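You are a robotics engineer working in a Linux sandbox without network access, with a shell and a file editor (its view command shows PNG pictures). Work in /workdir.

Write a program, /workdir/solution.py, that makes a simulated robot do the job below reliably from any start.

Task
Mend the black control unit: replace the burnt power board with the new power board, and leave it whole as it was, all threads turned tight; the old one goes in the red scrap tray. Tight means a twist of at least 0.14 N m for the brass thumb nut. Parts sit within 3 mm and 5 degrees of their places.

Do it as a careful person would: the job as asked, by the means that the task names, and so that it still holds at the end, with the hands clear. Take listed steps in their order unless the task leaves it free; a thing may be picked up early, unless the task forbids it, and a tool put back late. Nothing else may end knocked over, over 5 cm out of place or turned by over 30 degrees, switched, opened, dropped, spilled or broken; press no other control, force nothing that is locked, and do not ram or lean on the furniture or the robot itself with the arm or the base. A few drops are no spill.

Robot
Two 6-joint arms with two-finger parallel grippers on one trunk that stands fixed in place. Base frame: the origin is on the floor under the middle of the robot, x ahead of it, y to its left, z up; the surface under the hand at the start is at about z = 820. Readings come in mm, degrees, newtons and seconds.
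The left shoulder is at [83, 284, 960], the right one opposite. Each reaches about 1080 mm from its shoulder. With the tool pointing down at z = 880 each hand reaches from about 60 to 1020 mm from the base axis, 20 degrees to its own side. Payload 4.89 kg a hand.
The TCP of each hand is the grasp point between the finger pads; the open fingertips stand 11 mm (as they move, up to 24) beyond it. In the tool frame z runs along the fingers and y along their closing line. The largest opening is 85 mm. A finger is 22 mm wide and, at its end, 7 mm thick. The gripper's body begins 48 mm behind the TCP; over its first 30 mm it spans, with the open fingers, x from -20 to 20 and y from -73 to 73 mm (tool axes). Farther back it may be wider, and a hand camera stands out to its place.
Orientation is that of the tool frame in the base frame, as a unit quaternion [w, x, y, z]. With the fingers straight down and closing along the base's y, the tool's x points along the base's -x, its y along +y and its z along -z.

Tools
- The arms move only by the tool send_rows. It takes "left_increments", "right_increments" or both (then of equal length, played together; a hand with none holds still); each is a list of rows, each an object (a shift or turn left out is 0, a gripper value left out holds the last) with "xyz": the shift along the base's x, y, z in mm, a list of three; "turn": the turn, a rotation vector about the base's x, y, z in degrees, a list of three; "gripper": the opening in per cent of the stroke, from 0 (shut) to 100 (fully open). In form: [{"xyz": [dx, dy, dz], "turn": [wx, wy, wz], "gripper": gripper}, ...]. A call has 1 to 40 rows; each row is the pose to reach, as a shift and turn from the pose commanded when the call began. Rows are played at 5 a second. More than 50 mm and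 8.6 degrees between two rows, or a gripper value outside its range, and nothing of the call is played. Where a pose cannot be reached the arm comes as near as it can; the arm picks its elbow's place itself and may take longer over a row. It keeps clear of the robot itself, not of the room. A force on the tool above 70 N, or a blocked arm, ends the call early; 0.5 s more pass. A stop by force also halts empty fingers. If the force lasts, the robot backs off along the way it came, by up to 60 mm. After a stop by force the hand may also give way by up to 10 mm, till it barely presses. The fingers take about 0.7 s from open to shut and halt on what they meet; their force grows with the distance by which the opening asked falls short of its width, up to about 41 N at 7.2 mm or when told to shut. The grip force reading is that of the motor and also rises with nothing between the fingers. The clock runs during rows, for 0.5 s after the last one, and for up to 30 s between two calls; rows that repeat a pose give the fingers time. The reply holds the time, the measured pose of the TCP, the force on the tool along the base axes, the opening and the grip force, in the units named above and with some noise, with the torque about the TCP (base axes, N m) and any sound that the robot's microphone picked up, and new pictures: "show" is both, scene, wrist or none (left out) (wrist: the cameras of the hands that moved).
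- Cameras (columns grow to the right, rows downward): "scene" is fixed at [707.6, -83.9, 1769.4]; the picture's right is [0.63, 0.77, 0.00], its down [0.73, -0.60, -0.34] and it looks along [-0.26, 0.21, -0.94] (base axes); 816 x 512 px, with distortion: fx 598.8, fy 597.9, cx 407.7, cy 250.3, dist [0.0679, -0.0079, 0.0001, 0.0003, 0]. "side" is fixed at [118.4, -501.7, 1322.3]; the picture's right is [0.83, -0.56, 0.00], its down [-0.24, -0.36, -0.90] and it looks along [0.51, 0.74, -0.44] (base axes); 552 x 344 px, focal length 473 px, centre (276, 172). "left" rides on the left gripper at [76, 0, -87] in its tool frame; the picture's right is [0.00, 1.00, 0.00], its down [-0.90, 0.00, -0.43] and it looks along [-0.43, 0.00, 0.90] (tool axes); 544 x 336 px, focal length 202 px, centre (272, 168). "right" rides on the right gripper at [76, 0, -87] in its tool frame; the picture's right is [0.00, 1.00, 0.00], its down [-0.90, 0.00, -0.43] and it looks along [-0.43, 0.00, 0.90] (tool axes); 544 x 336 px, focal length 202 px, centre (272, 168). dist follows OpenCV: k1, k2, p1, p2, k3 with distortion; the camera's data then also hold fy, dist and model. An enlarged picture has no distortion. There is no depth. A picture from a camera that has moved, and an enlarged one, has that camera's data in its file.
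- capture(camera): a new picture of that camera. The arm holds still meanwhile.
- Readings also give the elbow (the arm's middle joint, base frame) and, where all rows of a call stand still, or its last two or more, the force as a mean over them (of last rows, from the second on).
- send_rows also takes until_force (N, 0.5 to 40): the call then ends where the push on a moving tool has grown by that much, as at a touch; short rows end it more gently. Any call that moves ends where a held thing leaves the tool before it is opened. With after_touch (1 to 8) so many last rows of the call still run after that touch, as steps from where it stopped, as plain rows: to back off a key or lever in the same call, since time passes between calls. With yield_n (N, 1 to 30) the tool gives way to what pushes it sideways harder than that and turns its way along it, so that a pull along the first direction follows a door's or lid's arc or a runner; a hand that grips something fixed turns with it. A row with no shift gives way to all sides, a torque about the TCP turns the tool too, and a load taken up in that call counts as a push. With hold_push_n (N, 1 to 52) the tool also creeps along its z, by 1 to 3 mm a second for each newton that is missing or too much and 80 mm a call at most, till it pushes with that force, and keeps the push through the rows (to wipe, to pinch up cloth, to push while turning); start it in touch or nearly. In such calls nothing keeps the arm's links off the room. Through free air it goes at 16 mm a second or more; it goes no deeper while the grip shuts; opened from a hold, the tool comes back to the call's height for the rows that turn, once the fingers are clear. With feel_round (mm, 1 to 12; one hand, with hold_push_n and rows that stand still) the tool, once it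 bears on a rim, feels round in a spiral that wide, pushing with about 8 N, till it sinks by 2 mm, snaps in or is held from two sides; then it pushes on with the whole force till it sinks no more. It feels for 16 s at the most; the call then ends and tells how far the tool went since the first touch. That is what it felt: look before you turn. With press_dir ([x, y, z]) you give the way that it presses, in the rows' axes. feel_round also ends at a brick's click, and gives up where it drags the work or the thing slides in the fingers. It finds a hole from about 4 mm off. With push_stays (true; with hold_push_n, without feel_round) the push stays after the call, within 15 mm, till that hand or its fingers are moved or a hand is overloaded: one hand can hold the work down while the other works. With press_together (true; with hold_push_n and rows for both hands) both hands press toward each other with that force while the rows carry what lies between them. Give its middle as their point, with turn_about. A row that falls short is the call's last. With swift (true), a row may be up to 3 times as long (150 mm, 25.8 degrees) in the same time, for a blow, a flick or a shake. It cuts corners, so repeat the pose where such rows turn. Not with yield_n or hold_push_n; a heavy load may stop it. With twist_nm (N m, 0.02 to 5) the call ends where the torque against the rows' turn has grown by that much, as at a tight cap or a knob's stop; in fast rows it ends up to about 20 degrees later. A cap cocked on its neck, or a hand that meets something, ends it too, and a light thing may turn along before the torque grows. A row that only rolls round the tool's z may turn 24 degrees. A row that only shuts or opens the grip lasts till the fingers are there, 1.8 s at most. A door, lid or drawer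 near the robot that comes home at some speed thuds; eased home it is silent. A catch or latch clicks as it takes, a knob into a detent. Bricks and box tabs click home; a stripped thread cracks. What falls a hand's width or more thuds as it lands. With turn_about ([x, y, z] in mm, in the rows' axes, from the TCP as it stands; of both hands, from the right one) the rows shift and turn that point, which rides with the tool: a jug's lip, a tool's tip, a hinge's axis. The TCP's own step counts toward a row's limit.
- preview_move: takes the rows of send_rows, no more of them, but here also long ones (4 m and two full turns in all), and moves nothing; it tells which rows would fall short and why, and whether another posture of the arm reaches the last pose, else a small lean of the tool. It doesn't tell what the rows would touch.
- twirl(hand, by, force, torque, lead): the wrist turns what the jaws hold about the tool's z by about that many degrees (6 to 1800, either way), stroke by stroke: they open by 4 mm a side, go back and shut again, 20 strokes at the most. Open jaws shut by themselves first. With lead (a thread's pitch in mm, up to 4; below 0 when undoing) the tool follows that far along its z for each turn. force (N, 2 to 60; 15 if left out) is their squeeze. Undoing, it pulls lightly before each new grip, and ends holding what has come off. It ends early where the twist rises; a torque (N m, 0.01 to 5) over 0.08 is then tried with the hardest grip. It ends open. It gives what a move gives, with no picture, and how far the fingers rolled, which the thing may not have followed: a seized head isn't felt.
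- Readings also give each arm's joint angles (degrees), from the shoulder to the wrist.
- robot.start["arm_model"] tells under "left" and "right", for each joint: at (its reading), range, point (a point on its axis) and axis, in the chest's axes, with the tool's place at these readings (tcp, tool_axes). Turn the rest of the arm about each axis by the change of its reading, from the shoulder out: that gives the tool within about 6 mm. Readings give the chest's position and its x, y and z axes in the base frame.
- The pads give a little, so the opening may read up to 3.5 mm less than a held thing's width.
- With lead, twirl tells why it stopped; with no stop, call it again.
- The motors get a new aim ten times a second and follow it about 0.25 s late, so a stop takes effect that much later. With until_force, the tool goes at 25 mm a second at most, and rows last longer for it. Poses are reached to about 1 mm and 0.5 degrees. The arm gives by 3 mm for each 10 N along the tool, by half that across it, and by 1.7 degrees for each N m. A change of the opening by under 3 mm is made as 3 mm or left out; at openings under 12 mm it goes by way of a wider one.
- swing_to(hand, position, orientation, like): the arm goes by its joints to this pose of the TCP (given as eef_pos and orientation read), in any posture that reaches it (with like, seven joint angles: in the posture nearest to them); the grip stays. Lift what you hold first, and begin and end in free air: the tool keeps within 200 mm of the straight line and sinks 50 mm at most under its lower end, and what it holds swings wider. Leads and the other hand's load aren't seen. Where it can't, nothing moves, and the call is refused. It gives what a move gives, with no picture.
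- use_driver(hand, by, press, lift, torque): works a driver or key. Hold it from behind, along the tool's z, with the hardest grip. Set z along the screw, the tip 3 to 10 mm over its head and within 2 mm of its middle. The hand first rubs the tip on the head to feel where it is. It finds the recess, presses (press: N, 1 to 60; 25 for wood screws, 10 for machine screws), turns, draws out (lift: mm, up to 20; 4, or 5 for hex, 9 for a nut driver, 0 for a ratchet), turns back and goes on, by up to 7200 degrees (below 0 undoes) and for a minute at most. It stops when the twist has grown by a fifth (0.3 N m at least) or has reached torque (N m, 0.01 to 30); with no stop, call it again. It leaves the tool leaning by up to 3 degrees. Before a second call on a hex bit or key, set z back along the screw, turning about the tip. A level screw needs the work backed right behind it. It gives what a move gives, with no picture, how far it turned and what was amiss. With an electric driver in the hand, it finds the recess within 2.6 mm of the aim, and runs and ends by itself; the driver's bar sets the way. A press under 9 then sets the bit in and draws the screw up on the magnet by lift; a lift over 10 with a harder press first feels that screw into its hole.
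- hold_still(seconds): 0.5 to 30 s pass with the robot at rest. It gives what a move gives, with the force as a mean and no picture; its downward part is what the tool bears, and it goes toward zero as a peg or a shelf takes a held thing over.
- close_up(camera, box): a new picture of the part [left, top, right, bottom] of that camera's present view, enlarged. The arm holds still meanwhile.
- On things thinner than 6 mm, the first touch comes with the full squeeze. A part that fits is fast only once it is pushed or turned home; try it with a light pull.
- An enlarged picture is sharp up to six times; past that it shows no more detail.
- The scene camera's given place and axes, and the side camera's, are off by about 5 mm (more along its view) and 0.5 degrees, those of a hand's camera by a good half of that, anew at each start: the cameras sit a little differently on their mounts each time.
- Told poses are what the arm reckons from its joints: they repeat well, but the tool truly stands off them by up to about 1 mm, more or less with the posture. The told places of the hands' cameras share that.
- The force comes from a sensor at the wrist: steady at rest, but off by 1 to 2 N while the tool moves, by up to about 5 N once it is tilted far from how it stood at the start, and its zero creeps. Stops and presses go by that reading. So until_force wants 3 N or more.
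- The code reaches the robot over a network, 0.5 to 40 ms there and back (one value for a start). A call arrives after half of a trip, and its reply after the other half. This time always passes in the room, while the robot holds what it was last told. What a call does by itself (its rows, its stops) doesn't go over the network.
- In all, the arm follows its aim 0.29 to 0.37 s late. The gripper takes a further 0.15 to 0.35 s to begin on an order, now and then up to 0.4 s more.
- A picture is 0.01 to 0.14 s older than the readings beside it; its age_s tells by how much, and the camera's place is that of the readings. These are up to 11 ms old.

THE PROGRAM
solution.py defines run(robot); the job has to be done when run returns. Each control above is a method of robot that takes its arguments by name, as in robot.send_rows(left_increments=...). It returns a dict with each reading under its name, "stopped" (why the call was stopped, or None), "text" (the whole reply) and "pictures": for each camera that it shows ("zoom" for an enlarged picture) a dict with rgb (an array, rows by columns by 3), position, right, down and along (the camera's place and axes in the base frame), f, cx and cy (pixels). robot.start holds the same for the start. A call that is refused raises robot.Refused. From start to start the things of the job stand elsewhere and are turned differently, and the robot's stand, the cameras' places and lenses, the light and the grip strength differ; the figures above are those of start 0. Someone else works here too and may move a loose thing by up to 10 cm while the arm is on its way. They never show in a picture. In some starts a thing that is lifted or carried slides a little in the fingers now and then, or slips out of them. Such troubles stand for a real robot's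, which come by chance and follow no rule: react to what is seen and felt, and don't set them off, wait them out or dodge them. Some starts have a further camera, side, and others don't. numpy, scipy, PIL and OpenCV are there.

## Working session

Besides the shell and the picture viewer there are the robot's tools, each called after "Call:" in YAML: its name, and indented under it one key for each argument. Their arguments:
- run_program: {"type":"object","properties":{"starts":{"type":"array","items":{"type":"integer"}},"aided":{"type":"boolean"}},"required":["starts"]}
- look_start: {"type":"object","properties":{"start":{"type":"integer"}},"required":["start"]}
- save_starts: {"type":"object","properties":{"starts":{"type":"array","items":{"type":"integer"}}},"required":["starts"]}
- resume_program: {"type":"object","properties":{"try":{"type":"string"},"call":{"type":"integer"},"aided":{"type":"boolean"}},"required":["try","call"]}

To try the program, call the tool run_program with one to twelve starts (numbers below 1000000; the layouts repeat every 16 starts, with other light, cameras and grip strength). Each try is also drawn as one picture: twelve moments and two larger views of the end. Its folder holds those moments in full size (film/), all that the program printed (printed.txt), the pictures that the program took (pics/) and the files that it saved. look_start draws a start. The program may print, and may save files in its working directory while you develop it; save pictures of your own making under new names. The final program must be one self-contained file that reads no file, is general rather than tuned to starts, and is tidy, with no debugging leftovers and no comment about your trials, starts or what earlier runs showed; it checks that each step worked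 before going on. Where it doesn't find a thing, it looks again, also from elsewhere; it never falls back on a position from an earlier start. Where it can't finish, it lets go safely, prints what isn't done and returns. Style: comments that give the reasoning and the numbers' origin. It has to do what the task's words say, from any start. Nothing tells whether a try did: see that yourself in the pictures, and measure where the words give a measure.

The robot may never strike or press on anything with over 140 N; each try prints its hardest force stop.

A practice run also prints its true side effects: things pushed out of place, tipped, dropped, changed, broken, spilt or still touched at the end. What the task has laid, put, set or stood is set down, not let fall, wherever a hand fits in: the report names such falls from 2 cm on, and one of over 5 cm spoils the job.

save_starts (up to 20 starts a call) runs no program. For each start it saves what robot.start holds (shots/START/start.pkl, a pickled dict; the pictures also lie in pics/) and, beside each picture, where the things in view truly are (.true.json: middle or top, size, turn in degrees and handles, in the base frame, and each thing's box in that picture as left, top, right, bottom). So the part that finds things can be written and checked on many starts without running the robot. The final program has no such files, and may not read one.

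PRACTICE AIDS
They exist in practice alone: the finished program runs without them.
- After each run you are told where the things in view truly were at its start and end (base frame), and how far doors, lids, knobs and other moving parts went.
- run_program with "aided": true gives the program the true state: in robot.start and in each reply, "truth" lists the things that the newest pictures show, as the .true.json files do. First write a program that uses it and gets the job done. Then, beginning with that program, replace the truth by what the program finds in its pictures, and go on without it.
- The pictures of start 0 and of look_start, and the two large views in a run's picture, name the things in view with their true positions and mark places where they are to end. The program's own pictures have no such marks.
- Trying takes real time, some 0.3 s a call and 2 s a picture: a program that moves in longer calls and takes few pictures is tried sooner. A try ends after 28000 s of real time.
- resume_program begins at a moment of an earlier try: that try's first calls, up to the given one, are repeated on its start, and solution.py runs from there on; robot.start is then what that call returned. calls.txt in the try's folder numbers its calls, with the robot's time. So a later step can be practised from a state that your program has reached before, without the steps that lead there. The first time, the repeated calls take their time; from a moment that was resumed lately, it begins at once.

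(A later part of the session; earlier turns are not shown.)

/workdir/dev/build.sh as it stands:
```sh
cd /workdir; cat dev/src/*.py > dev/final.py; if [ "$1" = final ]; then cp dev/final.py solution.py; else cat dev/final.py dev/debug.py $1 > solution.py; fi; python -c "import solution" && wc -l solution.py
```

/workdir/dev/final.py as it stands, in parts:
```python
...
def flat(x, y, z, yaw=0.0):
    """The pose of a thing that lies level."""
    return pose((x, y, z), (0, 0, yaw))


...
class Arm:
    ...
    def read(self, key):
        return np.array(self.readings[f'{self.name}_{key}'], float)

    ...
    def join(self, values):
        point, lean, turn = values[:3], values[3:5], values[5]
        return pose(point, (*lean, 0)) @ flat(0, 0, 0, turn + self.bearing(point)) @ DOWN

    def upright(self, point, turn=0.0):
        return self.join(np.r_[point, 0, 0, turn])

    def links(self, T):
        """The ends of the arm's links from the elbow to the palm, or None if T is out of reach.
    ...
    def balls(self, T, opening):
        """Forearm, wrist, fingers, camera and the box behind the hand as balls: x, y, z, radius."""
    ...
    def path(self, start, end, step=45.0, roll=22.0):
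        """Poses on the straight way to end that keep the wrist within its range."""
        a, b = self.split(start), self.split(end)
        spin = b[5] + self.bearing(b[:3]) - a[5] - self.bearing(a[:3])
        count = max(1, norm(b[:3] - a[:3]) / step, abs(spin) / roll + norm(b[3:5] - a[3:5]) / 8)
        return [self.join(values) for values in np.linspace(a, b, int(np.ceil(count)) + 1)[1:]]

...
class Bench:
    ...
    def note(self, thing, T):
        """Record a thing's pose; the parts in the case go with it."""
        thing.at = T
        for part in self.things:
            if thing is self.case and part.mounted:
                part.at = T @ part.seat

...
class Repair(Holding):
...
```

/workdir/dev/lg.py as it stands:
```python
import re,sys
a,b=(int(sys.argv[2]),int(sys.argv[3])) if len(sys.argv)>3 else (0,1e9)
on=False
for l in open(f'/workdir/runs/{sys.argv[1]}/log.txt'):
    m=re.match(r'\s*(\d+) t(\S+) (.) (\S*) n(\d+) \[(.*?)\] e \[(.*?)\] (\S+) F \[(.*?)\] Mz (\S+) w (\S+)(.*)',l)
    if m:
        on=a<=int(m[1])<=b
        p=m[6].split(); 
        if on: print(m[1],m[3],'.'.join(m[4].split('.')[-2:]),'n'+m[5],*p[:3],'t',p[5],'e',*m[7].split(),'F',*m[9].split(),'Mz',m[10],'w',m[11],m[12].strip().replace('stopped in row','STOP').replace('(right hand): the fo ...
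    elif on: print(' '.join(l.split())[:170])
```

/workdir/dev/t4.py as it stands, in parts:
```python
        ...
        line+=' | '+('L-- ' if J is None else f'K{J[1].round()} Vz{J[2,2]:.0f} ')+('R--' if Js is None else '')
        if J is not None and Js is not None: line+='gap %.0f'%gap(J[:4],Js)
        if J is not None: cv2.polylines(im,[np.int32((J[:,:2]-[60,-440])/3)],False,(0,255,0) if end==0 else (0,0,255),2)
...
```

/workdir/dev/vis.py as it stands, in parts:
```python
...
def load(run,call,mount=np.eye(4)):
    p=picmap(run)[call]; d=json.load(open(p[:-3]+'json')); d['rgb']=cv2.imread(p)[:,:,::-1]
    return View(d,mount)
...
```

View /workdir/dev/a.png

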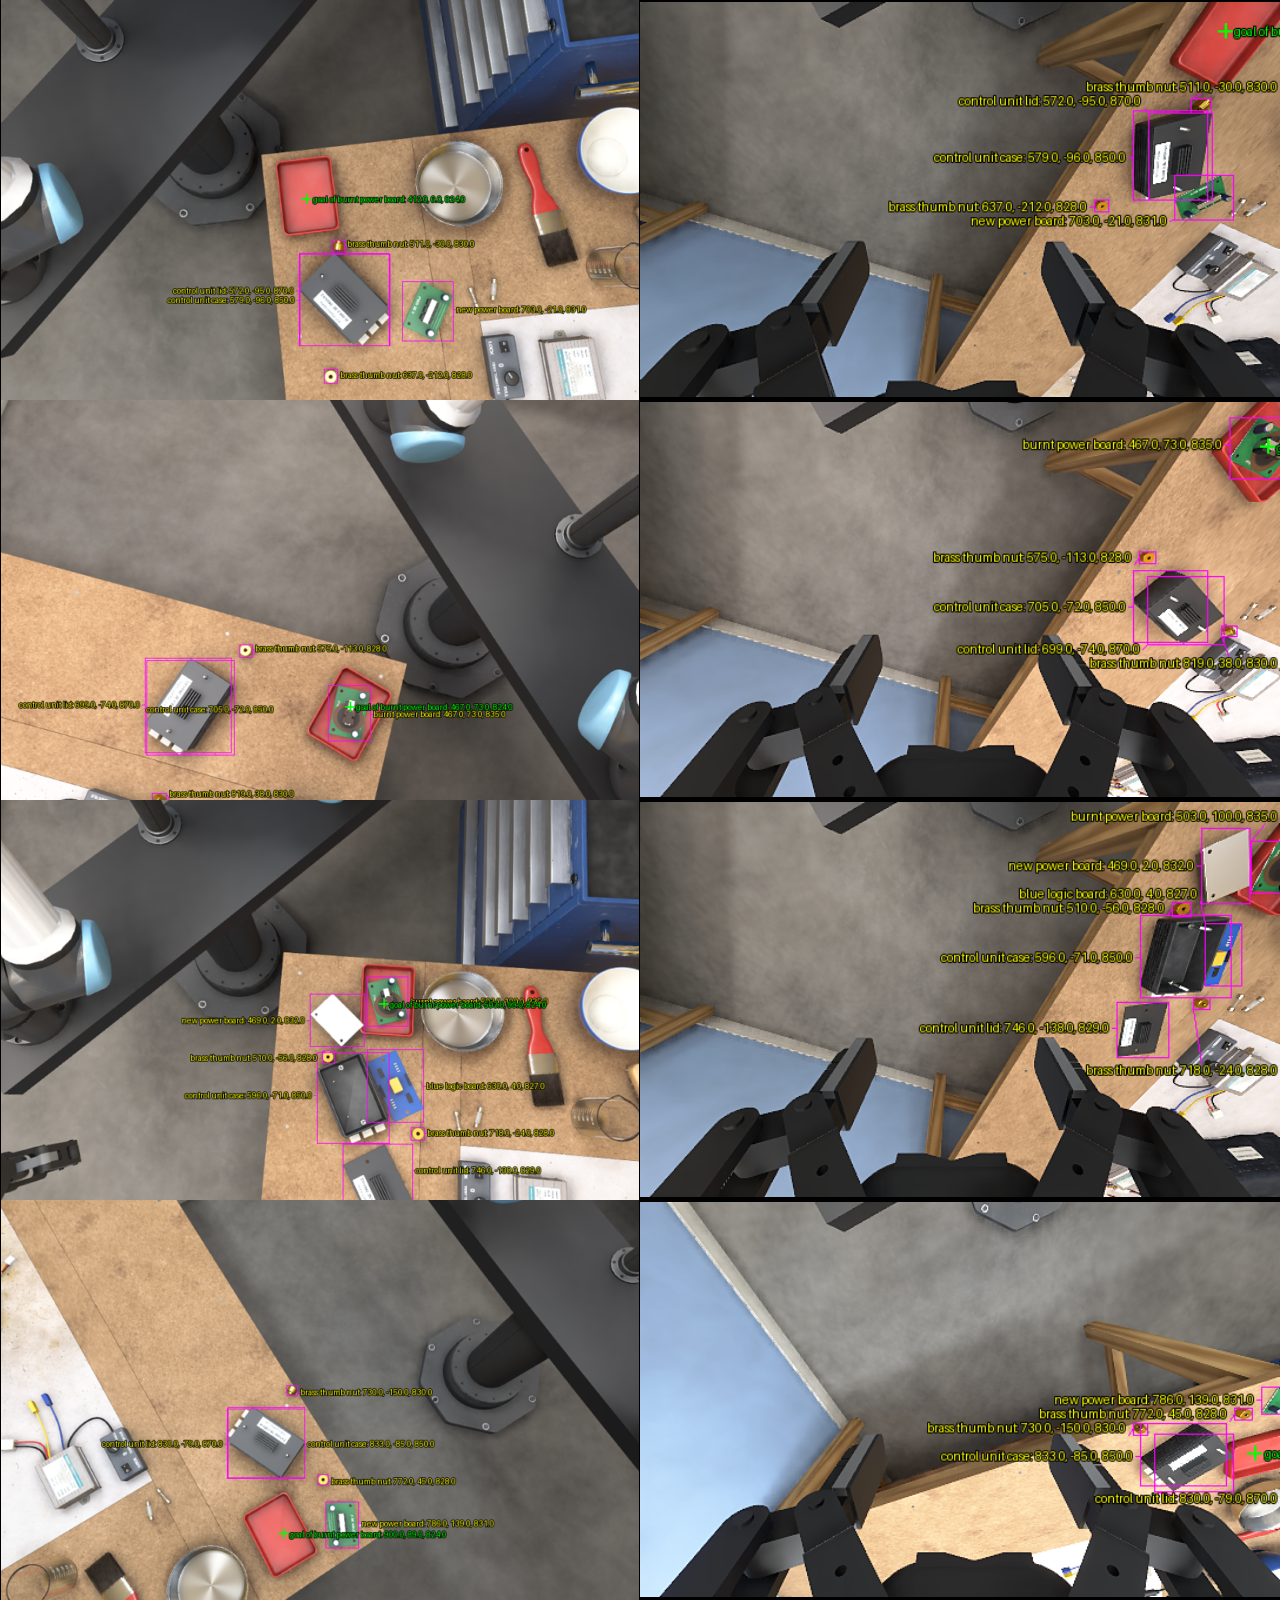

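```bash
cd /workdir; python dev/lg.py 022_start57 100 116 | grep -v parking | cut -c1-200; grep -A12 "^10[6-9] " runs/022_start57/calls.txt | cut -c1-150 | head -5; echo; python dev/lg.py 022_start60 516 532 | grep -v parking | cut -c1-170; echo; python dev/lg.py 022_start63 224 262 | grep -v -E "parking|seek" | cut -c1-150
```

```text
101 r travel.move n11 695. -226. 970.1 t -80.1 e 0.2 -0.1 0.1 F 0.7 0.5 -0.1 Mz 0.0 w 85.1 
fit 102 locate.find.confirm NUT q 0.64 [ 696.17 -226.6 813.15 -1.11 0.28 -0.53] d [ 1.35 -0.72 -0.01 -0.97 0. 0. ]
103 r travel.move n9 696.4 -226. 969.5 t 79.9 e 0.2 0.6 -0.5 F -0.2 -0.1 -0.1 Mz -0.01 w 85.1 
fit 104 locate.find.confirm NUT q 0.64 [ 696.36 -225.25 813.14 -1.08 0.28 -0.53] d [ 0.17 1.35 -0.02 0.03 -0. 0. ]
locate first thumb nut [ 696.15 -225.94 820. -1.08 0. 0. ] sits False
STEP 104 remove second thumb nut
105 r travel.move n4 749.5 -146.7 931.5 t 62. e 0.4 0.9 -0.5 F -0.4 -0.2 0.3 Mz 0.01 w 85.1 
fit 106 find_case.find.confirm UNIT q 0.81 [ 749.31 -147.2 819.93 -106.97 -0.01 0. ] d [-0.44 0.06 -0.07 -0.31 -0.01 0. ]
107 r travel.move n4 764.6 -97.2 931.8 t -0.3 e 0.1 0.3 -0.2 F -0.3 -0.4 -0.6 Mz -0.01 w 28.0 
108 l holding.move n18 492.3 -35.4 1031.5 t 107.3 e -48.6 240.4 72.2 F -0.9 0.3 -1.2 Mz -0.04 w 0.0 left hand out of reach, approached as far as the arm can: ro
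109 l holding.move n7 492.4 -35.3 1031.6 t 107.4 e -48.5 240.5 72.3 F -0.7 0.1 -1.1 Mz -0.02 w 0.0 left hand out of reach, approached as far as the arm can: ro
110 l holding.move n7 492.4 -35.3 1031.6 t 107.4 e -48.5 240.5 72.3 F -1. 0.2 -1.2 Mz -0.04 w 0.0 left hand out of reach, approached as far as the arm can: ro
SETBACK 110 the left arm did not get where it was sent (None)
111 l holding.move n7 492.4 -35.3 1031.6 t 107.4 e -48.5 240.5 72.3 F -1.1 0.1 -1.2 Mz -0.04 w 0.0 left hand out of reach, approached as far as the arm can: ro
112 l holding.move n7 492.4 -35.3 1031.6 t 107.4 e -48.5 240.5 72.3 F -1. 0.3 -1.2 Mz -0.04 w 0.0 left hand out of reach, approached as far as the arm can: ro
113 l holding.move n7 492.4 -35.3 1031.6 t 107.4 e -48.5 240.5 72.3 F -1. 0.1 -1.3 Mz -0.03 w 0.0 left hand out of reach, approached as far as the arm can: ro
SETBACK 113 the left arm did not get where it was sent (None)
114 l rest.move n12 399.7 419.5 1170.4 t 0. e -0.3 -0.5 0.4 F 0.2 -0.7 -0.8 Mz 0.01 w 0.0 
115 r travel.move n4 749.9 -146.5 931.4 t 61.9 e 0.6 0.7 -0.6 F -0.4 0.7 -0.7 Mz -0.01 w 85.1 
fit 116 find_case.find.confirm UNIT q 0.81 [ 749.27 -147.02 820.03 -106.99 -0.01 0. ] d [-0.16 -0.1 0.03 -0.02 -0.01 0. ]
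106 155.4 s close_up
107 157.4 s send_rows
108 160.4 s send_rows
109 161.2 s send_rows
110 162.0 s send_rows

516 r straddle.move n2 837.4 -4.2 932.3 t -124.1 e -0. -0.5 0.3 F 0.1 0.5 -0.1 Mz 0.01 w 30.0 
517 r straddle.feel n16 837.7 -4.2 867. t -124.1 e 0.3 -0.5 0.3 F -0.4 0.6 0. Mz 0.0 w 30.0 
518 r straddle.feel n8 837.6 -4.2 849. t -124.1 e 0.2 -0.5 0.3 F -0.3 0.4 0.3 Mz 0.01 w 30.0 
519 r clasp.set_fingers n2 837.6 -4.2 849.2 t -124.1 e 0.2 -0.5 0.5 F 0.1 0.2 0.5 Mz 0.01 w 17.9 
fit 520 grasp.clasp.seeming_grip LOGIC q 0.75 [ 837.82 -3.79 820.3 -104.79 0.2 -0.24] d [-0.64 -0.24 0.26 0.05 0.31 -0.25]
slide logic board fetch.grasp.g 0.47 [ 0.64 -0.24 -0.26] [-0.31 -0.25 -0.05]
521 r lift.draw n6 837.4 -4.1 854.3 t -124.1 e -0. -0.4 -0.4 F 0. 0.9 -0.8 Mz -0.01 w 17.9 
522 r lift.move n6 837.7 -4.1 884.2 t -124.1 e 0.3 -0.4 -0.5 F 0.1 0.1 -0.7 Mz -0.01 w 17.9 
523 r rise.move n3 837.6 -4. 932.2 t -124.1 e 0.2 -0.3 0.2 F 0.1 0.3 -0.8 Mz -0.01 w 17.9 
DROP 523 logic board [-113.38 6.47 82.8 ]
524 r travel.move n8 872.7 -171.1 931.8 t -82.6 e 0.3 -0.6 -0.2 F -0.1 0.7 -0.1 Mz 0.01 w 29.6 heard: thud
525 r travel.move n2 872. -170.1 931.7 t -82.7 e -0.4 0.4 -0.3 F -0.4 0.7 0.2 Mz 0.0 w 0.0 
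SETBACK 525 the logic board is not in the fingers
526 r travel.move n4 848.7 -59. 970. t -79.9 e -0.4 -0. 0. F 0.1 0.1 -0.2 Mz 0.0 w 85.1 
fit 527 locate.find.confirm LOGIC q 0.00 [849.1 -58.99 820. -94.83 0. 0. ] d [-0. 0. 0. 0. 0. 0.]
fit 527 locate.find.confirm LOGIC q 0.00 [849.1 -58.99 820. -94.83 0. 0. ] d [-0. 0. 0. 0. 0. 0.]
seek 528 820.0 []
seek 528 845.0 []
seek 528 870.0 []
seek 529 820.0 [(0.49, array([1373.1 , 447.01, 104. ])), (0.47, array([1247.1 , 285.01, 0. ])), (0.44, array([1379.1 , 378.01, 88. ]))]
seek 529 845.0 [(0.56, array([1319.1 , 444.01, -112. ])), (0.45, array([1238.1 , 273.01, 0. ])), (0.44, array([1379.1 , 360.01, -88. ]))]
seek 529 870.0 [(0.52, array([1307.1 , 429.01, -112. ])), (0.47, array([1229.1 , 264.01, 0. ])), (0.46, array([1379.1 , 354.01, 88. ]))]
fit 530 search.sight.confirm LOGIC q 0.04 [1318.21 445.46 845.44 -109.87 -0.04 0.11] d [-1.01 -1.36 0.44 2.13 -0.04 0.11]
fit 530 search.sight.confirm LOGIC q 0.04 [1318.57 445.98 844.62 -109.74 0.37 0.65] d [-1.63 -1.22 -0.38 2.26 0.37 0.65]
fit 531 search.sight.confirm LOGIC q 0.04 [1306.81 430.05 870.12 -111.63 0.07 0.11] d [-0.86 -0.66 0.12 0.37 0.07 0.11]
fit 531 search.sight.confirm LOGIC q 0.04 [1305.74 429.06 871.61 -111.59 3.56 1.23] d [ 0.46 -1.27 1.61 0.41 3.56 1.23]
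fit 532 search.sight.confirm LOGIC q 0.06 [1372.17 445. 819.32 -78.48 -0.01 0.04] d [ 1.73 -1.39 -0.68 -2.48 -0.01 0.04]
fit 532 search.sight.confirm LOGIC q 0.05 [1372.43 445.45 818.27 -78.09 -0.69 0.4 ] d [ 1.36 -1.03 -1.73 -2.09 -0.69 0.4 ]
fit 533 search.sight.confirm LOGIC q 0.09 [1246.79 282.64 819.3 179.79 -0.02 0.02] d [ 0.31 2.37 -0.7 -0.21 -0.02 0.02]
fit 533 search.sight.confirm LOGIC q 0.14 [1244.5 282.47 817.2 -178.63 4.21 -3.75] d [ 2.6 2.54 -2.8 1.37 4.21 -3.75]
seek 534 820.0 []
seek 534 845.0 []
seek 534 870.0 []

225 r travel.move n6 701.4 -72.6 931.7 t 10.4 e 0.3 -0.2 -0.3 F 1. 0.2 -0.1 Mz 0.02 w 84.7 
fit 226 fetch.find.confirm BURNT q 0.88 [697.67 -65.69 831.14 28.51 13.46 0.16] d [ 0.28 0.1 -0.38 0.07 0.01 0.02]
fit 226 fetch.find.confirm BURNT q 0.57 [ 697.7 -65.6 830.95 -151.44 -13.47 -0.16] d [-0.07 -0.02 -0.2 0.05 -0.01 -0.01]
227 r straddle.move n2 703.6 -75.7 931.9 t 10.6 e 0.3 0.1 -0.1 F 1.2 0.9 -0.7 Mz 0.02 w 30.7 
228 r straddle.feel n13 703.9 -75.7 879.3 t 10.7 e 0.6 0.1 -0.3 F 1. -0.2 -0.2 Mz 0.0 w 30.7 
229 r straddle.feel n8 701.9 -72.4 862. t 10.4 e 0.6 -0.2 -0.1 F 0.4 0.4 -0.1 Mz 0.0 w 30.7 
230 r clasp.set_fingers n2 701.5 -72.3 862.1 t 10.3 e 0.2 -0.1 -0. F 1.2 0.6 0.1 Mz 0.03 w 19.1 
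fit 231 grasp.clasp.seeming_grip BURNT q 0.60 [697.53 -65.34 831.34 28.51 13.43 0.11] d [-0.2 0.16 -0.1 0.04 0.04 0.02]
slide burnt power board fetch.grasp.g 0.27 [0.2 0.16 0.1 ] [-0.04 0.02 -0.04]
232 r lift.draw n6 701.2 -72. 866.6 t 10.3 e -0.1 0.2 -1.5 F 1.2 0.5 -4.9 Mz 0.01 w 19.1 
233 r draw.move n2 701.7 -72.2 862.6 t 10.3 e 0.4 -0. 0.5 F 0.7 -0.2 0.8 Mz 0.05 w 19.1 
SETBACK 233 the burnt power board does not come free
234 r let_go.set_fingers n2 701.9 -72.1 861.6 t 10.3 e 0.6 0.1 -0.5 F 0.8 0.3 -0.3 Mz 0.01 w 26.1 
235 r rise.move n4 701.6 -72.4 932.1 t 10.3 e 0.3 -0.2 0.1 F 1. 0.3 -0.7 Mz -0.01 w 26.1 
236 r travel.move n3 699.5 -76.4 932.2 t 10.6 e 0.9 -0.1 0.2 F 0.7 -0.5 0. Mz -0.02 w 85.3 
fit 237 find_case.find.confirm CASE q 0.84 [698.88 -76.2 820. 28.37 -0. 0.01] d [ 0.35 -0.05 0. -0.04 -0. 0.01]
238 r travel.move n8 467.1 73.1 979.3 t -0.4 e -0.4 0.2 -0.7 F 0.2 0.1 0.2 Mz -0.02 w 85.3 
fit 239 scrap.find.confirm TRAY q 1.00 [467.18 72.81 819.79 30.21 -0. 0. ] d [-0.33 0.13 -0.21 0.01 -0. 0. ]
240 r travel.move n8 699.4 -76.7 931.4 t 10.8 e 0.5 -0.5 -0.6 F 0.3 0.1 -0.5 Mz -0.04 w 85.3 
fit 241 fetch.find.confirm BURNT q 0.06 [703.31 -73.08 824. 26.03 0. 0. ] d [ 5.37 0.64 0. -2.34 0. 0. ]
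fit 241 fetch.find.confirm BURNT q 0.05 [ 703.18 -72.86 823.97 -153.94 0. -0. ] d [ 0.02 -0.26 -0.03 0.03 0. -0. ]
fit 241 fetch.find.confirm BURNT q 0.05 [696.48 -76.14 833.26 27.27 0.14 -4.65] d [-2.09 1.19 9.26 -1.09 0.14 -4.65]
fit 241 fetch.find.confirm BURNT q 0.05 [ 694.77 -77.29 836.7 -151.92 0.27 3.8 ] d [ 1.76 0.23 3.6 0.8 0.34 -0.85]
fit 243 find.sight.confirm BURNT q 0.12 [693.98 -65.6 845.02 28.48 -0. 0. ] d [ 3.16 1.09 0.02 -3.52 -0. 0. ]
fit 243 find.sight.confirm BURNT q 0.15 [ 694.52 -65.32 845.02 -151.56 0. 0. ] d [-0.6 0.01 0. -0.04 -0. 0. ]
fit 243 find.sight.confirm BURNT q 0.22 [698.92 -64.81 827.81 28.44 1.22 -0.11] d [ 7.76 -0.86 -17.19 -3.56 1.22 -0.11]
fit 243 find.sight.confirm BURNT q 0.19 [ 698.97 -64.78 827.83 -151.56 -1.17 0.2 ] d [-0.06 -0. 0.02 0.01 0.05 0.09]
fit 244 find.sight.confirm BURNT q 0.05 [682.41 -73.85 869.96 22.45 0. 0. ] d [-0.3 0.51 -0.04 -1.55 0. 0. ]
fit 244 find.sight.confirm BURNT q 0.05 [ 682.23 -73.69 869.95 -157.3 0. -0.01] d [ 0.1 -0.22 -0.01 0.25 0. -0. ]
fit 244 find.sight.confirm BURNT q 0.07 [681.65 -71.98 869.37 23.87 3.33 -1.35] d [-0.23 2.52 -0.63 -0.13 3.33 -1.35]
fit 244 find.sight.confirm BURNT q 0.09 [ 683.58 -69.24 862.91 -151.46 -3.13 2. ] d [-2.72 -1.34 -6.62 4.69 0.08 0.38]
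fit 245 find.sight.confirm BURNT q 0.04 [710.31 -54.27 820. 24.14 -0. -0. ] d [ 2.69 -2.38 -0. 0.14 -0. -0. ]
fit 245 find.sight.confirm BURNT q 0.07 [ 711.42 -53.57 820. -155.84 0. -0. ] d [-1.3 -0.18 0. 0.02 0. -0. ]
fit 245 find.sight.confirm BURNT q 0.05 [710.75 -55.2 815.88 28.29 -5.75 -0.88] d [ 2.72 -3.41 -4.12 4.29 -5.75 -0.88]
fit 245 find.sight.confirm BURNT q 0.02 [ 710.56 -55.39 816.27 -151.46 5.84 -0.49] d [ 0.25 0.11 0.38 0.39 0.08 -1.33]
fit 246 find.sight.confirm BURNT q 0.08 [644.18 -92.41 845.02 27.99 -0. -0. ] d [-2.48 1.08 0.02 -0.01 -0. -0. ]
fit 246 find.sight.confirm BURNT q 0.06 [ 644.04 -92.99 845.02 -151.26 0. 0. ] d [0.4 0.44 0. 0.75 0. 0. ]
fit 246 find.sight.confirm BURNT q 0.04 [644.45 -92.53 843.66 28.33 1.23 -1.7 ] d [-2.3 0.85 -1.34 0.33 1.23 -1.7 ]
fit 246 find.sight.confirm BURNT q 0.04 [ 644.33 -93.17 843.52 -150.84 -0.7 1.72] d [ 0.41 0.51 -0.11 0.83 0.5 0. ]
fit 248 search.sight.confirm BURNT q 0.11 [702.11 -55.32 867.7 27.62 0.14 -0.08] d [ 1.58 -1.93 -2.3 3.62 0.14 -0.08]
fit 248 search.sight.confirm BURNT q 0.09 [ 701.65 -54.88 870.11 -151.81 -0.19 -0.1 ] d [ 0.2 -0.6 2.41 0.57 -0.05 -0.19]
fit 248 search.sight.confirm BURNT q 0.31 [701.06 -52.03 860.36 28.62 16.07 -1.98] d [ 1.96 1.5 -9.64 4.62 16.07 -1.98]
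fit 248 search.sight.confirm BURNT q 0.22 [ 701.06 -51.95 860.94 -151.59 -15.82 2.36] d [-0.06 -0.23 0.54 -0.1 0.26 0.42]
fit 249 search.sight.confirm BURNT q 0.12 [707.22 -60.69 839. 27.75 -0.08 -0.36] d [-0.2 -3.74 -6. 3.75 -0.08 -0.36]
fit 249 search.sight.confirm BURNT q 0.12 [ 708.35 -61.94 832.99 -152.12 0.05 0.14] d [-0.38 1.62 -6.02 0.13 -0.03 -0.22]
fit 249 search.sight.confirm BURNT q 0.38 [706.45 -57.33 826.85 28.36 14.57 -0.23] d [ 0.47 -0.35 -18.15 4.36 14.57 -0.23]
fit 249 search.sight.confirm BURNT q 0.24 [ 706.55 -57.35 826.32 -151.53 -14.78 0.11] d [-0.07 0.19 -0.5 0.08 -0.21 -0.15]
fit 250 search.sight.confirm BURNT q 0.24 [710.06 -63.26 820.77 28.03 -0.01 0.42] d [ 1.05 -0.54 0.77 4.03 -0.01 0.42]
fit 250 search.sight.confirm BURNT q 0.19 [ 710.12 -63.34 820.15 -151.92 0.35 -0.58] d [-0.03 0.1 -0.62 0.05 0.34 -0.16]
fit 250 search.sight.confirm BURNT q 0.24 [709.17 -62.69 827.99 27.7 -1.7 0.22] d [ 0.47 0.34 7.99 3.7 -1.7 0.22]
fit 250 search.sight.confirm BURNT q 0.17 [ 709.12 -62.69 828.6 -152.47 1.69 -0.11] d [ 0.05 -0. 0.62 -0.17 -0.01 0.11]
fit 251 search.sight.confirm BURNT q 0.04 [661.44 -89.72 820.1 28.61 -0.01 0.04] d [-0.69 -2.48 0.1 0.61 -0.01 0.04]
fit 251 search.sight.confirm BURNT q 0.03 [ 661.31 -89.93 820.02 -151.14 0.03 -0. ] d [ 0.21 0.13 -0.08 0.25 0.02 0.04]
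fit 251 search.sight.confirm BURNT q 0.05 [663.09 -89.47 820.24 29.29 -4.85 -3.03] d [ 0.89 -3.04 0.24 1.29 -4.85 -3.03]
fit 251 search.sight.confirm BURNT q 0.05 [ 663.55 -89.84 818.7 -150.72 9.41 3.21] d [-0.14 0.42 -1.59 -0.03 4.57 0.19]
fit 253 search.sight.confirm BURNT q 0.14 [625.05 -8.98 872.33 1.43 -0.26 0.13] d [-0.03 -2.79 2.33 -2.57 -0.26 0.13]
fit 253 search.sight.confirm BURNT q 0.15 [ 625.02 -8.92 872.54 -178.68 0.15 -0.5 ] d [ 0.03 -0.05 0.21 -0.11 -0.11 -0.37]
fit 253 search.sight.confirm BURNT q 0.16 [626.93 -9.3 871.19 2.71 -1.07 -2.77] d [ 1.82 -3.24 1.19 -1.29 -1.07 -2.77]
fit 253 search.sight.confirm BURNT q 0.16 [ 628.41 -10.15 869.08 -175.56 1.8 6.45] d [-1.34 0.88 -2.2 1.65 0.65 3.72]
fit 254 search.sight.confirm BURNT q 0.08 [684.42 -14.15 869.46 -14.46 -0.04 0.17] d [ 2.15 1.7 -0.54 1.54 -0.04 0.17]
fit 254 search.sight.confirm BURNT q 0.08 [685.13 -13.89 870.05 165.9 -0.12 -0.24] d [-0.62 -0.43 0.59 0.36 -0.16 -0.07]
fit 254 search.sight.confirm BURNT q 0.12 [682.4 -14.71 868.03 -16.25 0.84 0.38] d [ 0.36 0.61 -1.97 -0.25 0.84 0.38]
fit 254 search.sight.confirm BURNT q 0.11 [682.52 -14.01 868.22 163.17 -3.3 -0.39] d [ 0.08 -0.72 0.18 -0.58 -2.47 -0.01]
fit 255 search.sight.confirm BURNT q 0.08 [636.25 -26.66 844.29 -11.05 -0.03 -0.05] d [-0.75 0.34 -0.71 4.95 -0.03 -0.05]
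fit 255 search.sight.confirm BURNT q 0.07 [637.13 -25.96 843.87 169.49 -0.01 -0.07] d [-0.72 -0.85 -0.42 0.54 -0.03 -0.12]
fit 255 search.sight.confirm BURNT q 0.11 [637.95 -25.08 846.72 -9.18 4.04 -5.55] d [ 0.44 2.33 1.72 6.82 4.04 -5.55]
fit 255 search.sight.confirm BURNT q 0.07 [636.6 -25.84 845.77 171.83 -4.98 5.7 ] d [ 1.3 1.02 -0.75 1.01 -1.04 0.08]
fit 256 search.sight.confirm BURNT q 0.04 [605.88 -45.51 819.86 -1.5 0.23 -0.06] d [-0.98 -0.38 -0.14 2.5 0.23 -0.06]
fit 256 search.sight.confirm BURNT q 0.08 [605.11 -45.94 819.38 178.64 -0.67 0.19] d [ 0.76 0.46 -0.48 0.14 -0.43 0.12]
fit 256 search.sight.confirm BURNT q 0.07 [605.39 -44.55 819.5 -3.71 2.83 -0.42] d [-1.53 0.54 -0.5 0.29 2.83 -0.42]
fit 256 search.sight.confirm BURNT q 0.07 [605.99 -43.13 819.92 173.53 -4.45 0.25] d [-0.51 -1.47 0.35 -2.76 -1.61 -0.03]
257 r travel.move n4 699.3 -76.2 1030.1 t -0.3 e 0.4 -0. 0.1 F 0.5 0.1 -0.4 Mz -0.03 w 85.3 
fit 259 search.sight.confirm BURNT q 0.19 [697.13 -68.43 845. 28.09 0. -0. ] d [ 1.78 -1.39 0. -3.91 0. -0. ]
fit 259 search.sight.confirm BURNT q 0.22 [ 697.24 -68.37 845.01 -151.91 -0. 0. ] d [-0.12 0. 0. -0. -0. 0. ]
fit 259 search.sight.confirm BURNT q 0.88 [697.91 -65.43 830.29 28.47 14.12 0.12] d [ 4.03 0.74 -14.71 -3.53 14.12 0.12]
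fit 259 search.sight.confirm BURNT q 0.57 [ 697.92 -65.39 830.27 -151.61 -14.12 -0.11] d [-0.03 -0.03 -0.03 -0.07 0. 0.03]
260 r travel.move n4 701.6 -72.3 931.1 t 10.6 e -0. -0.1 -0.9 F 0.9 0.6 -0.7 Mz 0.01 w 85.3 
fit 261 fetch.find.confirm BURNT q 0.89 [697.97 -65.37 830.69 28.45 14.11 0.12] d [ 0.08 0.12 0.38 -0.02 -0.01 -0.01]
fit 261 fetch.find.confirm BURNT q 0.57 [ 697.94 -65.39 830.84 -151.5 -14.11 -0.11] d [ 0.04 -0.03 0.14 0.05 0. -0. ]
262 r straddle.move n2 703.9 -75.5 931.9 t 10.8 e 0.1 0.4 -0.1 F 0.4 0.5 -0.3 Mz 0.0 w 30.7 
```

```bash
cd /workdir; grep -E "^108 " runs/022_start57/log.txt | cut -c1-420; grep -E "^(4[0-9]|5[0-2]) .* l " runs/022_start57/log.txt | cut -c1-150; grep -E "^ ?(4[0-9]|5[0-2]) .* l " runs/022_start57/log.txt | cut -c1-150|head -4; ls runs/022_start57/film; sed -n 1,40p dev/t7.py
```

```text
108 t160.4 l at_nut.holding.move n18 [ 492.3  -35.4 1031.5   15.4  -28.8  107.3] e [-48.6 240.4  72.2] 48.0 F [-0.9  0.3 -1.2] Mz -0.04 w 0.0  left hand out of reach, approached as far as the arm can: row 12 (row 12: the arm would meet the other arm; short by 38.
 46 t48.6 l at_nut.holding.move n16 [804.1 -50.8 970.3 -38.4  11.2   7.2] e [-0.6 -0.2  0.5] 0.19 F [ 1.5 -0.3  0.7] Mz -0.13 w 0.0  
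 47 t53.0 l at_nut.holding.feel n19 [792.  -93.  901.4 -38.3  11.3  10. ] e [0.1 0.7 0.2] 0.13 F [1.8 0.2 0.8] Mz -0.14 w 0.0  
 48 t55.7 l at_nut.holding.feel n11 [791.8 -93.7 888.3 -38.4  11.3  10. ] e [-0.1  0.   5.1] 0.13 F [ 2.5 -0.3  2.5] Mz -0.19 w 0.0 stopped in row 11 
 49 t56.9 l unscrew.at_nut.holding n3 [792.  -93.6 887.7 -38.5  11.2  10. ] e [0.2 0.1 3.4] 0.16 F [ 1.2 -0.6  7.9] Mz -0.21 w 0.0  
00_0s.png
01_17s.png
02_35s.png
03_56s.png
04_79s.png
05_103s.png
06_119s.png
07_142s.png
08_169s.png
09_198s.png
10_236s.png
11_268s.png
import pickle,time,sys
sys.path.insert(0,'/workdir/dev')
exec(open('/workdir/dev/final.py').read())
np.set_printoptions(precision=1,suppress=True,linewidth=170)
CH=pickle.load(open('/workdir/dev/charts.pkl','rb'))
class R: pass
def bench(s):
    r=R(); r.start=pickle.load(open(f'/workdir/shots/{s}/start.pkl','rb')); b=Repair(r); c=CH[s]
    b.new.at,b.tray.at=c['new'],c['tray']; b.note(b.case,c['case']); g=b.grid; b.bare=(c['room']>4)[np.clip(np.rint((g[...,1]+600)/3).astype(int),3,400),np.clip(np.rint((g[...,0]-50)/3).astype(int),0,400)]
    if s!=12: b.bare[g[...,1]<-600]=False
    if s==3: b.bare[(b.grid[...,1]<-170)&(abs(b.grid[...,0]-860)<165)]=True
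    b.bare|=b.footprint(b.case,10)|b.footprint(b.new,8)|b.footprint(b.tray,8); return b
def desc(h):
    T=h.at; return 'l%2.0f w%d c%2.0f'%(180-tilt_of(T),len(h.way),h.clutter)
def pd(p): return 'NONE' if p is None else '%s%.0f'%(p.arm.name[0],180-tilt_of(p.grip))
def draw(b,s):
    im=cv2.cvtColor(np.uint8(b.bare*150),cv2.COLOR_GRAY2BGR)
    for t,col in zip(b.things,((0,255,255),(0,0,255),(0,255,0),(0,128,0),(255,0,0),(30,30,30),(0,160,255),(0,160,255))):
        if t.mounted: continue
        x,y=t.shape.half; p=apply(t.at,[(x,y,0),(-x,y,0),(-x,-y,0),(x,-y,0)])[:,:2]
        cv2.fillPoly(im,[np.int32((p-(70,-750))/3)],col)
    im=im[50:350,54:354][::-1].copy(); cv2.putText(im,str(s),(5,20),0,.7,(255,255,0),2); return im
def dry(b):
    line=''; t=time.time()
    if not b.workable(b.case.at):
        got=[]
        def fetch(thing,planner): got.append(planner()); raise StopIteration
        b.find_case=lambda:None; b.fetch=fetch
        try: b.bring_near()
        except StopIteration: pass
        line+=' MOVE %s by %.0f %.0f'%(pd(got[0]),*apart(got[0].goal,b.case.at)); b.note(b.case,got[0].goal)
        line+=' back '+pd(b.plan(b.case,b.case.at,[b.origin]))
    C=b.case.at; arm,grip,h=b.rim_hold(C); line+=f' rim {arm.name[0]} '+desc(h)
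    for seat in NUT_SEATS: lo,hi,h=b.lid_hold(C,seat); line+=f' | {hi-lo:3.0f} '+desc(h)
    for th in (*b.nuts,b.lid,b.logic):
        b.load=None
        if th.shape is NUT: g=inv(th.at)@b.hand.upright(apply(th.at,(0,0,31)),hi); b.load=Load(b.hand,th,g); b.hand.aim=hover(th.at@g)
        if th is b.logic: b.load=Load(arm,th,grip); arm.aim=hover(th.at@grip)
        p=b.parking(th); th.mounted=False; th.at=p.goal; b.load=None
        line+=' %s:%.0f'%(pd(p),norm((p.goal-C)[:2,3]))
```

View /workdir/runs/022_start57/film.png

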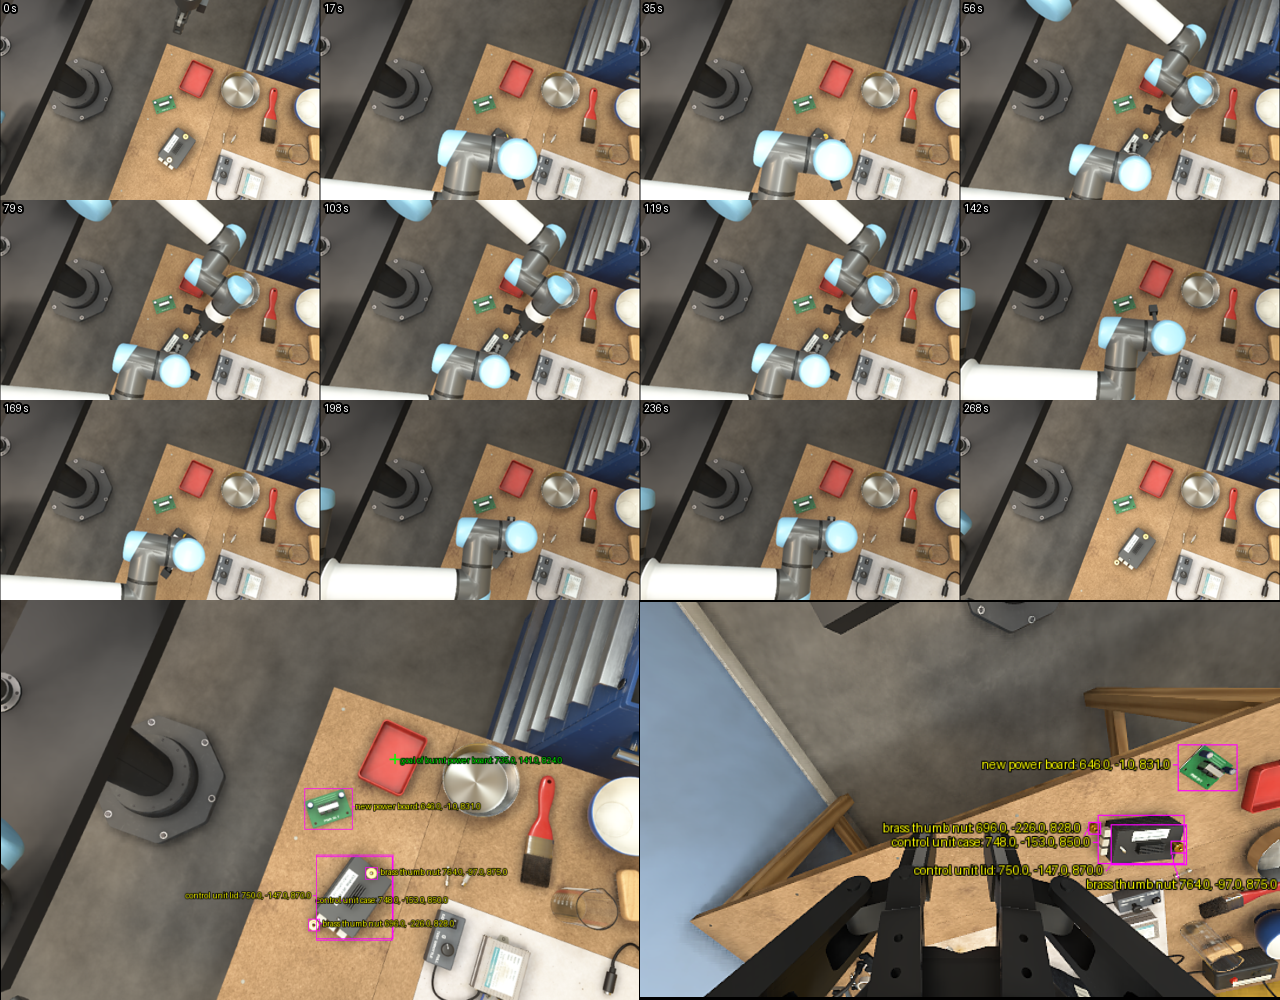

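```bash
cd /workdir; grep -E "^108 " -A1 runs/022_start57/calls.txt | cut -c1-200; cat > dev/a.py <<'E'
import pickle
exec(open('/workdir/dev/final.py').read())
np.set_printoptions(precision=1,suppress=True,linewidth=170)
class R: pass
r=R(); r.start=pickle.load(open('/workdir/shots/9/start.pkl','rb')); b=Repair(r)
R_,L_=b.hand,b.helper
TR=R_.upright(np.array([764.6,-97.2,931.8]),0)
TL=L_.join(np.array([492.3,-35.4,1031.5,15.4,-28.8,107.3]))
end=L_.join(np.array([540.9,-275.8,959.3,25.,-43,150]))
def rep(TL):
    a,c=R_.balls(TR,28),L_.balls(TL,0)
    d=norm(a[:,None,:3]-c[:,:3],axis=-1)-a[:,None,3]-c[:,3]; i,j=np.unravel_index(d.argmin(),d.shape)
    print(TL[:3,3],'gap %.0f'%d.min(),i,j,a[i],c[j])
rep(TL); print(R_.links(TR).reshape(-1,3)); print(L_.links(TL).reshape(-1,3))
b.bare[:]=True
case=flat(749.3,-147.2,820,-106.97); b.note(b.case,case); b.new.at=flat(646,-1,820,38); b.tray.at=flat(735,141,820,-96)
for P in L_.path(L_.home,end)[8:]: rep(P)
E
python dev/a.py; grep -h "would meet" runs/*/log.txt | wc -l
```

```text
108 160.4 s send_rows
109 161.2 s send_rows
[ 492.3  -35.4 1031.5] gap 135 2 47 [ 648.5 -127.6 1173.8   43. ] [ 449.5  -58.3 1107.3   43. ]
[[ 335.5 -347.9 1275.4]
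 [ 701.8 -252.1 1173.8]
 [ 706.8 -271.5 1173.8]
 [ 667.9 -122.5 1173.8]
 [ 648.5 -127.6 1173.8]
 [ 764.6  -97.2 1173.8]
 [ 764.6  -97.2 1193.8]
 [ 764.6  -97.2 1021.8]]
[[ 150.5  327.2 1364.6]
 [ 404.3   67.1 1217.7]
 [ 418.6   81.  1217.7]
 [ 308.4  -26.5 1217.7]
 [ 294.6  -12.4 1214.2]
 [ 377.1  -97.  1235.2]
 [ 367.6 -102.1 1252.1]
 [ 449.5  -58.3 1107.3]]
[ 474.6   51.6 1058.4] gap 179 2 47 [ 648.5 -127.6 1173.8   43. ] [ 440.1   31.6 1139.1   43. ]
[ 482.9   10.7 1046. ] gap 154 2 47 [ 648.5 -127.6 1173.8   43. ] [ 444.9  -11.4 1124.5   43. ]
[ 491.2  -30.2 1033.6] gap 135 2 47 [ 648.5 -127.6 1173.8   43. ] [ 449.7  -54.3 1109.8   43. ]
[ 499.5  -71.2 1021.2] gap 101 12 3 [ 435.4 -321.8 1247.7   43. ] [ 369.2 -146.9 1235.6   43. ]
[ 507.7 -112.1 1008.9] gap 61 8 3 [ 402.1 -330.5 1256.9   43. ] [ 368.2 -193.2 1215.2   43. ]
[ 516.  -153.   996.5] gap 30 8 3 [ 402.1 -330.5 1256.9   43. ] [ 367.6 -239.3 1194.3   43. ]
[ 524.3 -193.9  984.1] gap 16 8 3 [ 402.1 -330.5 1256.9   43. ] [ 367.3 -285.2 1172.9   43. ]
[ 532.6 -234.9  971.7] gap 25 8 3 [ 402.1 -330.5 1256.9   43. ] [ 367.5 -330.9 1151.    43. ]
[ 540.9 -275.8  959.3] gap 54 8 3 [ 402.1 -330.5 1256.9   43. ] [ 368.1 -376.3 1128.6   43. ]
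51
```

```bash
cd /workdir; cat dev/x1.py | head -30; cat > dev/x2.py <<'E'

def run(robot):
    print(robot.start['text'][:1500])
    r = robot.capture(camera='scene'); cv2.imwrite('scene.png', np.asarray(r['pictures']['scene']['rgb'])[:, :, ::-1])
    for d in ((0, -10, 0), (0, -40, 0), (0, -40, -30), (-40, 0, 0), (40, 0, 0), (0, 0, -40)):
        print(d, robot.preview_move(left_increments=[{'xyz': list(d)}])['text'][:300])
E
sh dev/build.sh dev/x2.py
```

```text
def mkarm(robot,name='right'):
    a=Arm.__new__(Arm); a.robot,a.name,a.readings=robot,name,dict(robot.start); a.side=1 if name=='right' else -1
    a.base=np.array([60,-420*a.side,960.]); a.aim=a.tool; return a
def run(robot):
    robot=_Robot(robot); h=mkarm(robot)
    def rolls(point,start,end,rise=0.,per=23.8):
        sh=np.linspace(0,1,int(np.ceil(abs(end-start)/per))+1)[1:]
        return [(h.upright(point+UP*rise*s,start+(end-start)*s),None) for s in sh]
    W=WRIST_TURN
    p=h.tool[:3,3].copy(); t=h.split(h.tool)[5]; T0=h.upright(p,t)

    def tr(tag):
        r=robot.close_up(camera='right',box=[100,0,444,250]); d={}
        for th in r['truth'] if isinstance(r['truth'],list) else r['truth']['things']:
            if th['name']=='control unit case': d['case']=th['yaw']
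            if th['name']=='brass thumb nut' and th['centre'][2]>860: d['nut']=th['yaw']
        print(tag,'t %.0f'%h.split(h.tool)[5],'z %.1f'%h.tool[2,3],'Fz',h.read('force')[2],'Mz',h.read('moment')[2],'w',h.read('gripper_width'),d.get('case'),d.get('nut'))
    p[2]=899
    for k in range(9):
        here=h.tool
        h.play([(here,None),(here,31),(h.upright(p,t),None)]+rolls(p,t,W)+[(h.upright(p,W),0)]+[(h.upright(p-UP*d,W),None) for d in (3,3)])
        r=h.play(rolls(p-UP*3,W,-W,-STROKE)+[(h.upright(p-UP*(3+STROKE),-W),None)]*2,twist_nm=0.06)
        t=h.split(h.tool)[5]
        if k>4: tr('stroke %d'%k)
        if r['stopped']: break
    here=h.tool
    h.play([(here,None),(here,31),(h.upright(p,t),None)]+rolls(p,t,150)+[(h.upright(p,150),None)]); t=150
    l=mkarm(robot,'left'); l.readings=h.readings; l.aim=l.tool
    case=flat(*(p[:2]-52*heading(-37)[:2]),820,-37)
1678 solution.py
```

Call:
resume_program:
  try: "022_start57"
  call: 108
  aided: true

```text
start 57: the program ran to its end; ended at 161 s after 7 calls; force stops 0; side effects: none; picture: runs/023_start57/film.png
truly, at the start (base frame, mm): control unit case middle [747.0, -153.0, 850.0], turned -106.0 degrees; new power board middle [646.0, -1.0, 831.0], turned 38.0 degrees; control unit lid middle [749.0, -147.0, 870.0], turned -106.0 degrees; brass thumb nut middle [764.0, -97.0, 875.0], turned -106.0 degrees; brass thumb nut middle [735.0, -197.0, 875.0], turned -106.0 degrees; ctl scrap top [735.0, 141.0, 824.0], turned -96.0 degrees; red scrap tray middle [735.0, 141.0, 831.0], turned -96.0 degrees; steel parts dish middle [910.0, 150.0, 841.0], turned -90.0 degrees
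truly, at the end (base frame, mm): control unit case middle [748.0, -153.0, 850.0], turned -107.0 degrees; new power board middle [646.0, -1.0, 831.0], turned 38.0 degrees; control unit lid middle [750.0, -147.0, 870.0], turned -107.0 degrees; brass thumb nut middle [764.0, -97.0, 875.0], turned -107.0 degrees; brass thumb nut middle [696.0, -226.0, 828.0], turned 97.0 degrees; ctl scrap top [735.0, 141.0, 824.0], turned -96.0 degrees; clear glass fuse middle [914.0, -49.0, 825.0], turned -78.0 degrees; power lock switch middle [943.0, -132.0, 853.0], turned to -13.0 degrees (shut -13.0, open 13.0); throttle knob middle [943.0, -180.0, 860.0], turned to 0.0 degrees (shut 0.0, open 230.0); test throttle box middle [940.0, -165.0, 834.0], turned -90.0 degrees; smoky glass fuse middle [950.0, -39.0, 825.0], turned -104.0 degrees; red scrap tray middle [735.0, 141.0, 831.0], turned -96.0 degrees; throttle lead middle [978.0, -252.0, 827.0]; steel parts dish middle [910.0, 150.0, 841.0], turned -90.0 degrees; spare motor controller middle [1050.0, -180.0, 838.0], turned -90.0 degrees; spare blue output wire middle [1030.0, -286.0, 828.0]
truly, parts that move: throttle knob turns from 0 (shut) to 230 (open) degrees: 0 at the start, 0 to 0 on the way, 0 at the end; power lock switch turns from -13 (shut) to 13 (open) degrees: -13 at the start, -13 to -13 on the way, -13 at the end
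time_s: 160.4
left_eef_pos: [492.2, -35.4, 1031.7]
left_orientation: [0.278, -0.572, 0.77, -0.041]
left_force: [-0.9, 0.3, -1.2]
left_moment: [-0.01, -0.14, -0.04]
left_gripper_width: 0.0
left_finger_force: 35.5
left_joint angles: [45.7, 17.8, 0.0, 94.3, 122.1, 121.3, 116.1]
left_elbow: [145.9, 322.0, 1365.2]
left hand out of reach, approached as far as the arm can: row 12 (row 12: the arm would meet the other arm; short by 38.0 mm and 7.0 degrees)
right_eef_pos: [764.6, -97.0, 931.6]
right_orientation: [0.0, -0.125, 0.992, 0.0]
right_force: [0.1, -0.1, -0.1]
right_moment: [0.01, 0.02, 0.0]
right_gripper_width: 28.0
right_finger_force: 0.0
right_joint angles: [14.7, 42.1, 0.0, 62.9, 105.0, 90.0, 0.3]
right_elbow: [334.1, -341.2, 1274.9]
left joints allow a turn about the tool's z of: [290.0, -60.0]
chest position: [0.0, -0.0, 960.0]
chest axes: [[1.0, -0.0001, 0.0], [0.0001, 1.0, 0.0], [0.0, 0.0, 1.0]]
(0, -10, 0) left hand would fall short: row 1 (row 1: the arm would meet the other arm; short by 9.0 mm and 0.0 degrees; no clear posture reaches the last pose from here; it does with the tool turned by [-11.0, -6.0, -8.0] degrees about the base axes)
(0, -40, 0) left hand would fall short: row 1 (row 1: the arm would meet the other arm; short by 39.0 mm and 0.0 degrees; no clear posture reaches the last pose from here; it does with the tool turned by [-11.0, -6.0, -8.0] degrees about the base axes)
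(0, -40, -30) left hand would fall short: row 1 (row 1: the arm would meet the other arm; short by 50.0 mm and 0.0 degrees; no clear posture reaches the last pose from here; it does with the tool turned by [-11.0, -6.0, -8.0] degrees about the base axes)
(-40, 0, 0) left hand would fall short: row 1 (row 1: the arm would meet the other arm; short by 39.0 mm and 0.0 degrees; no clear posture reaches the last pose from here; it does with the tool turned by [-11.0, -6.0, -8.0] degrees about the base axes)
(40, 0, 0) every row is in reach
(0, 0, -40) every row is in reach
```

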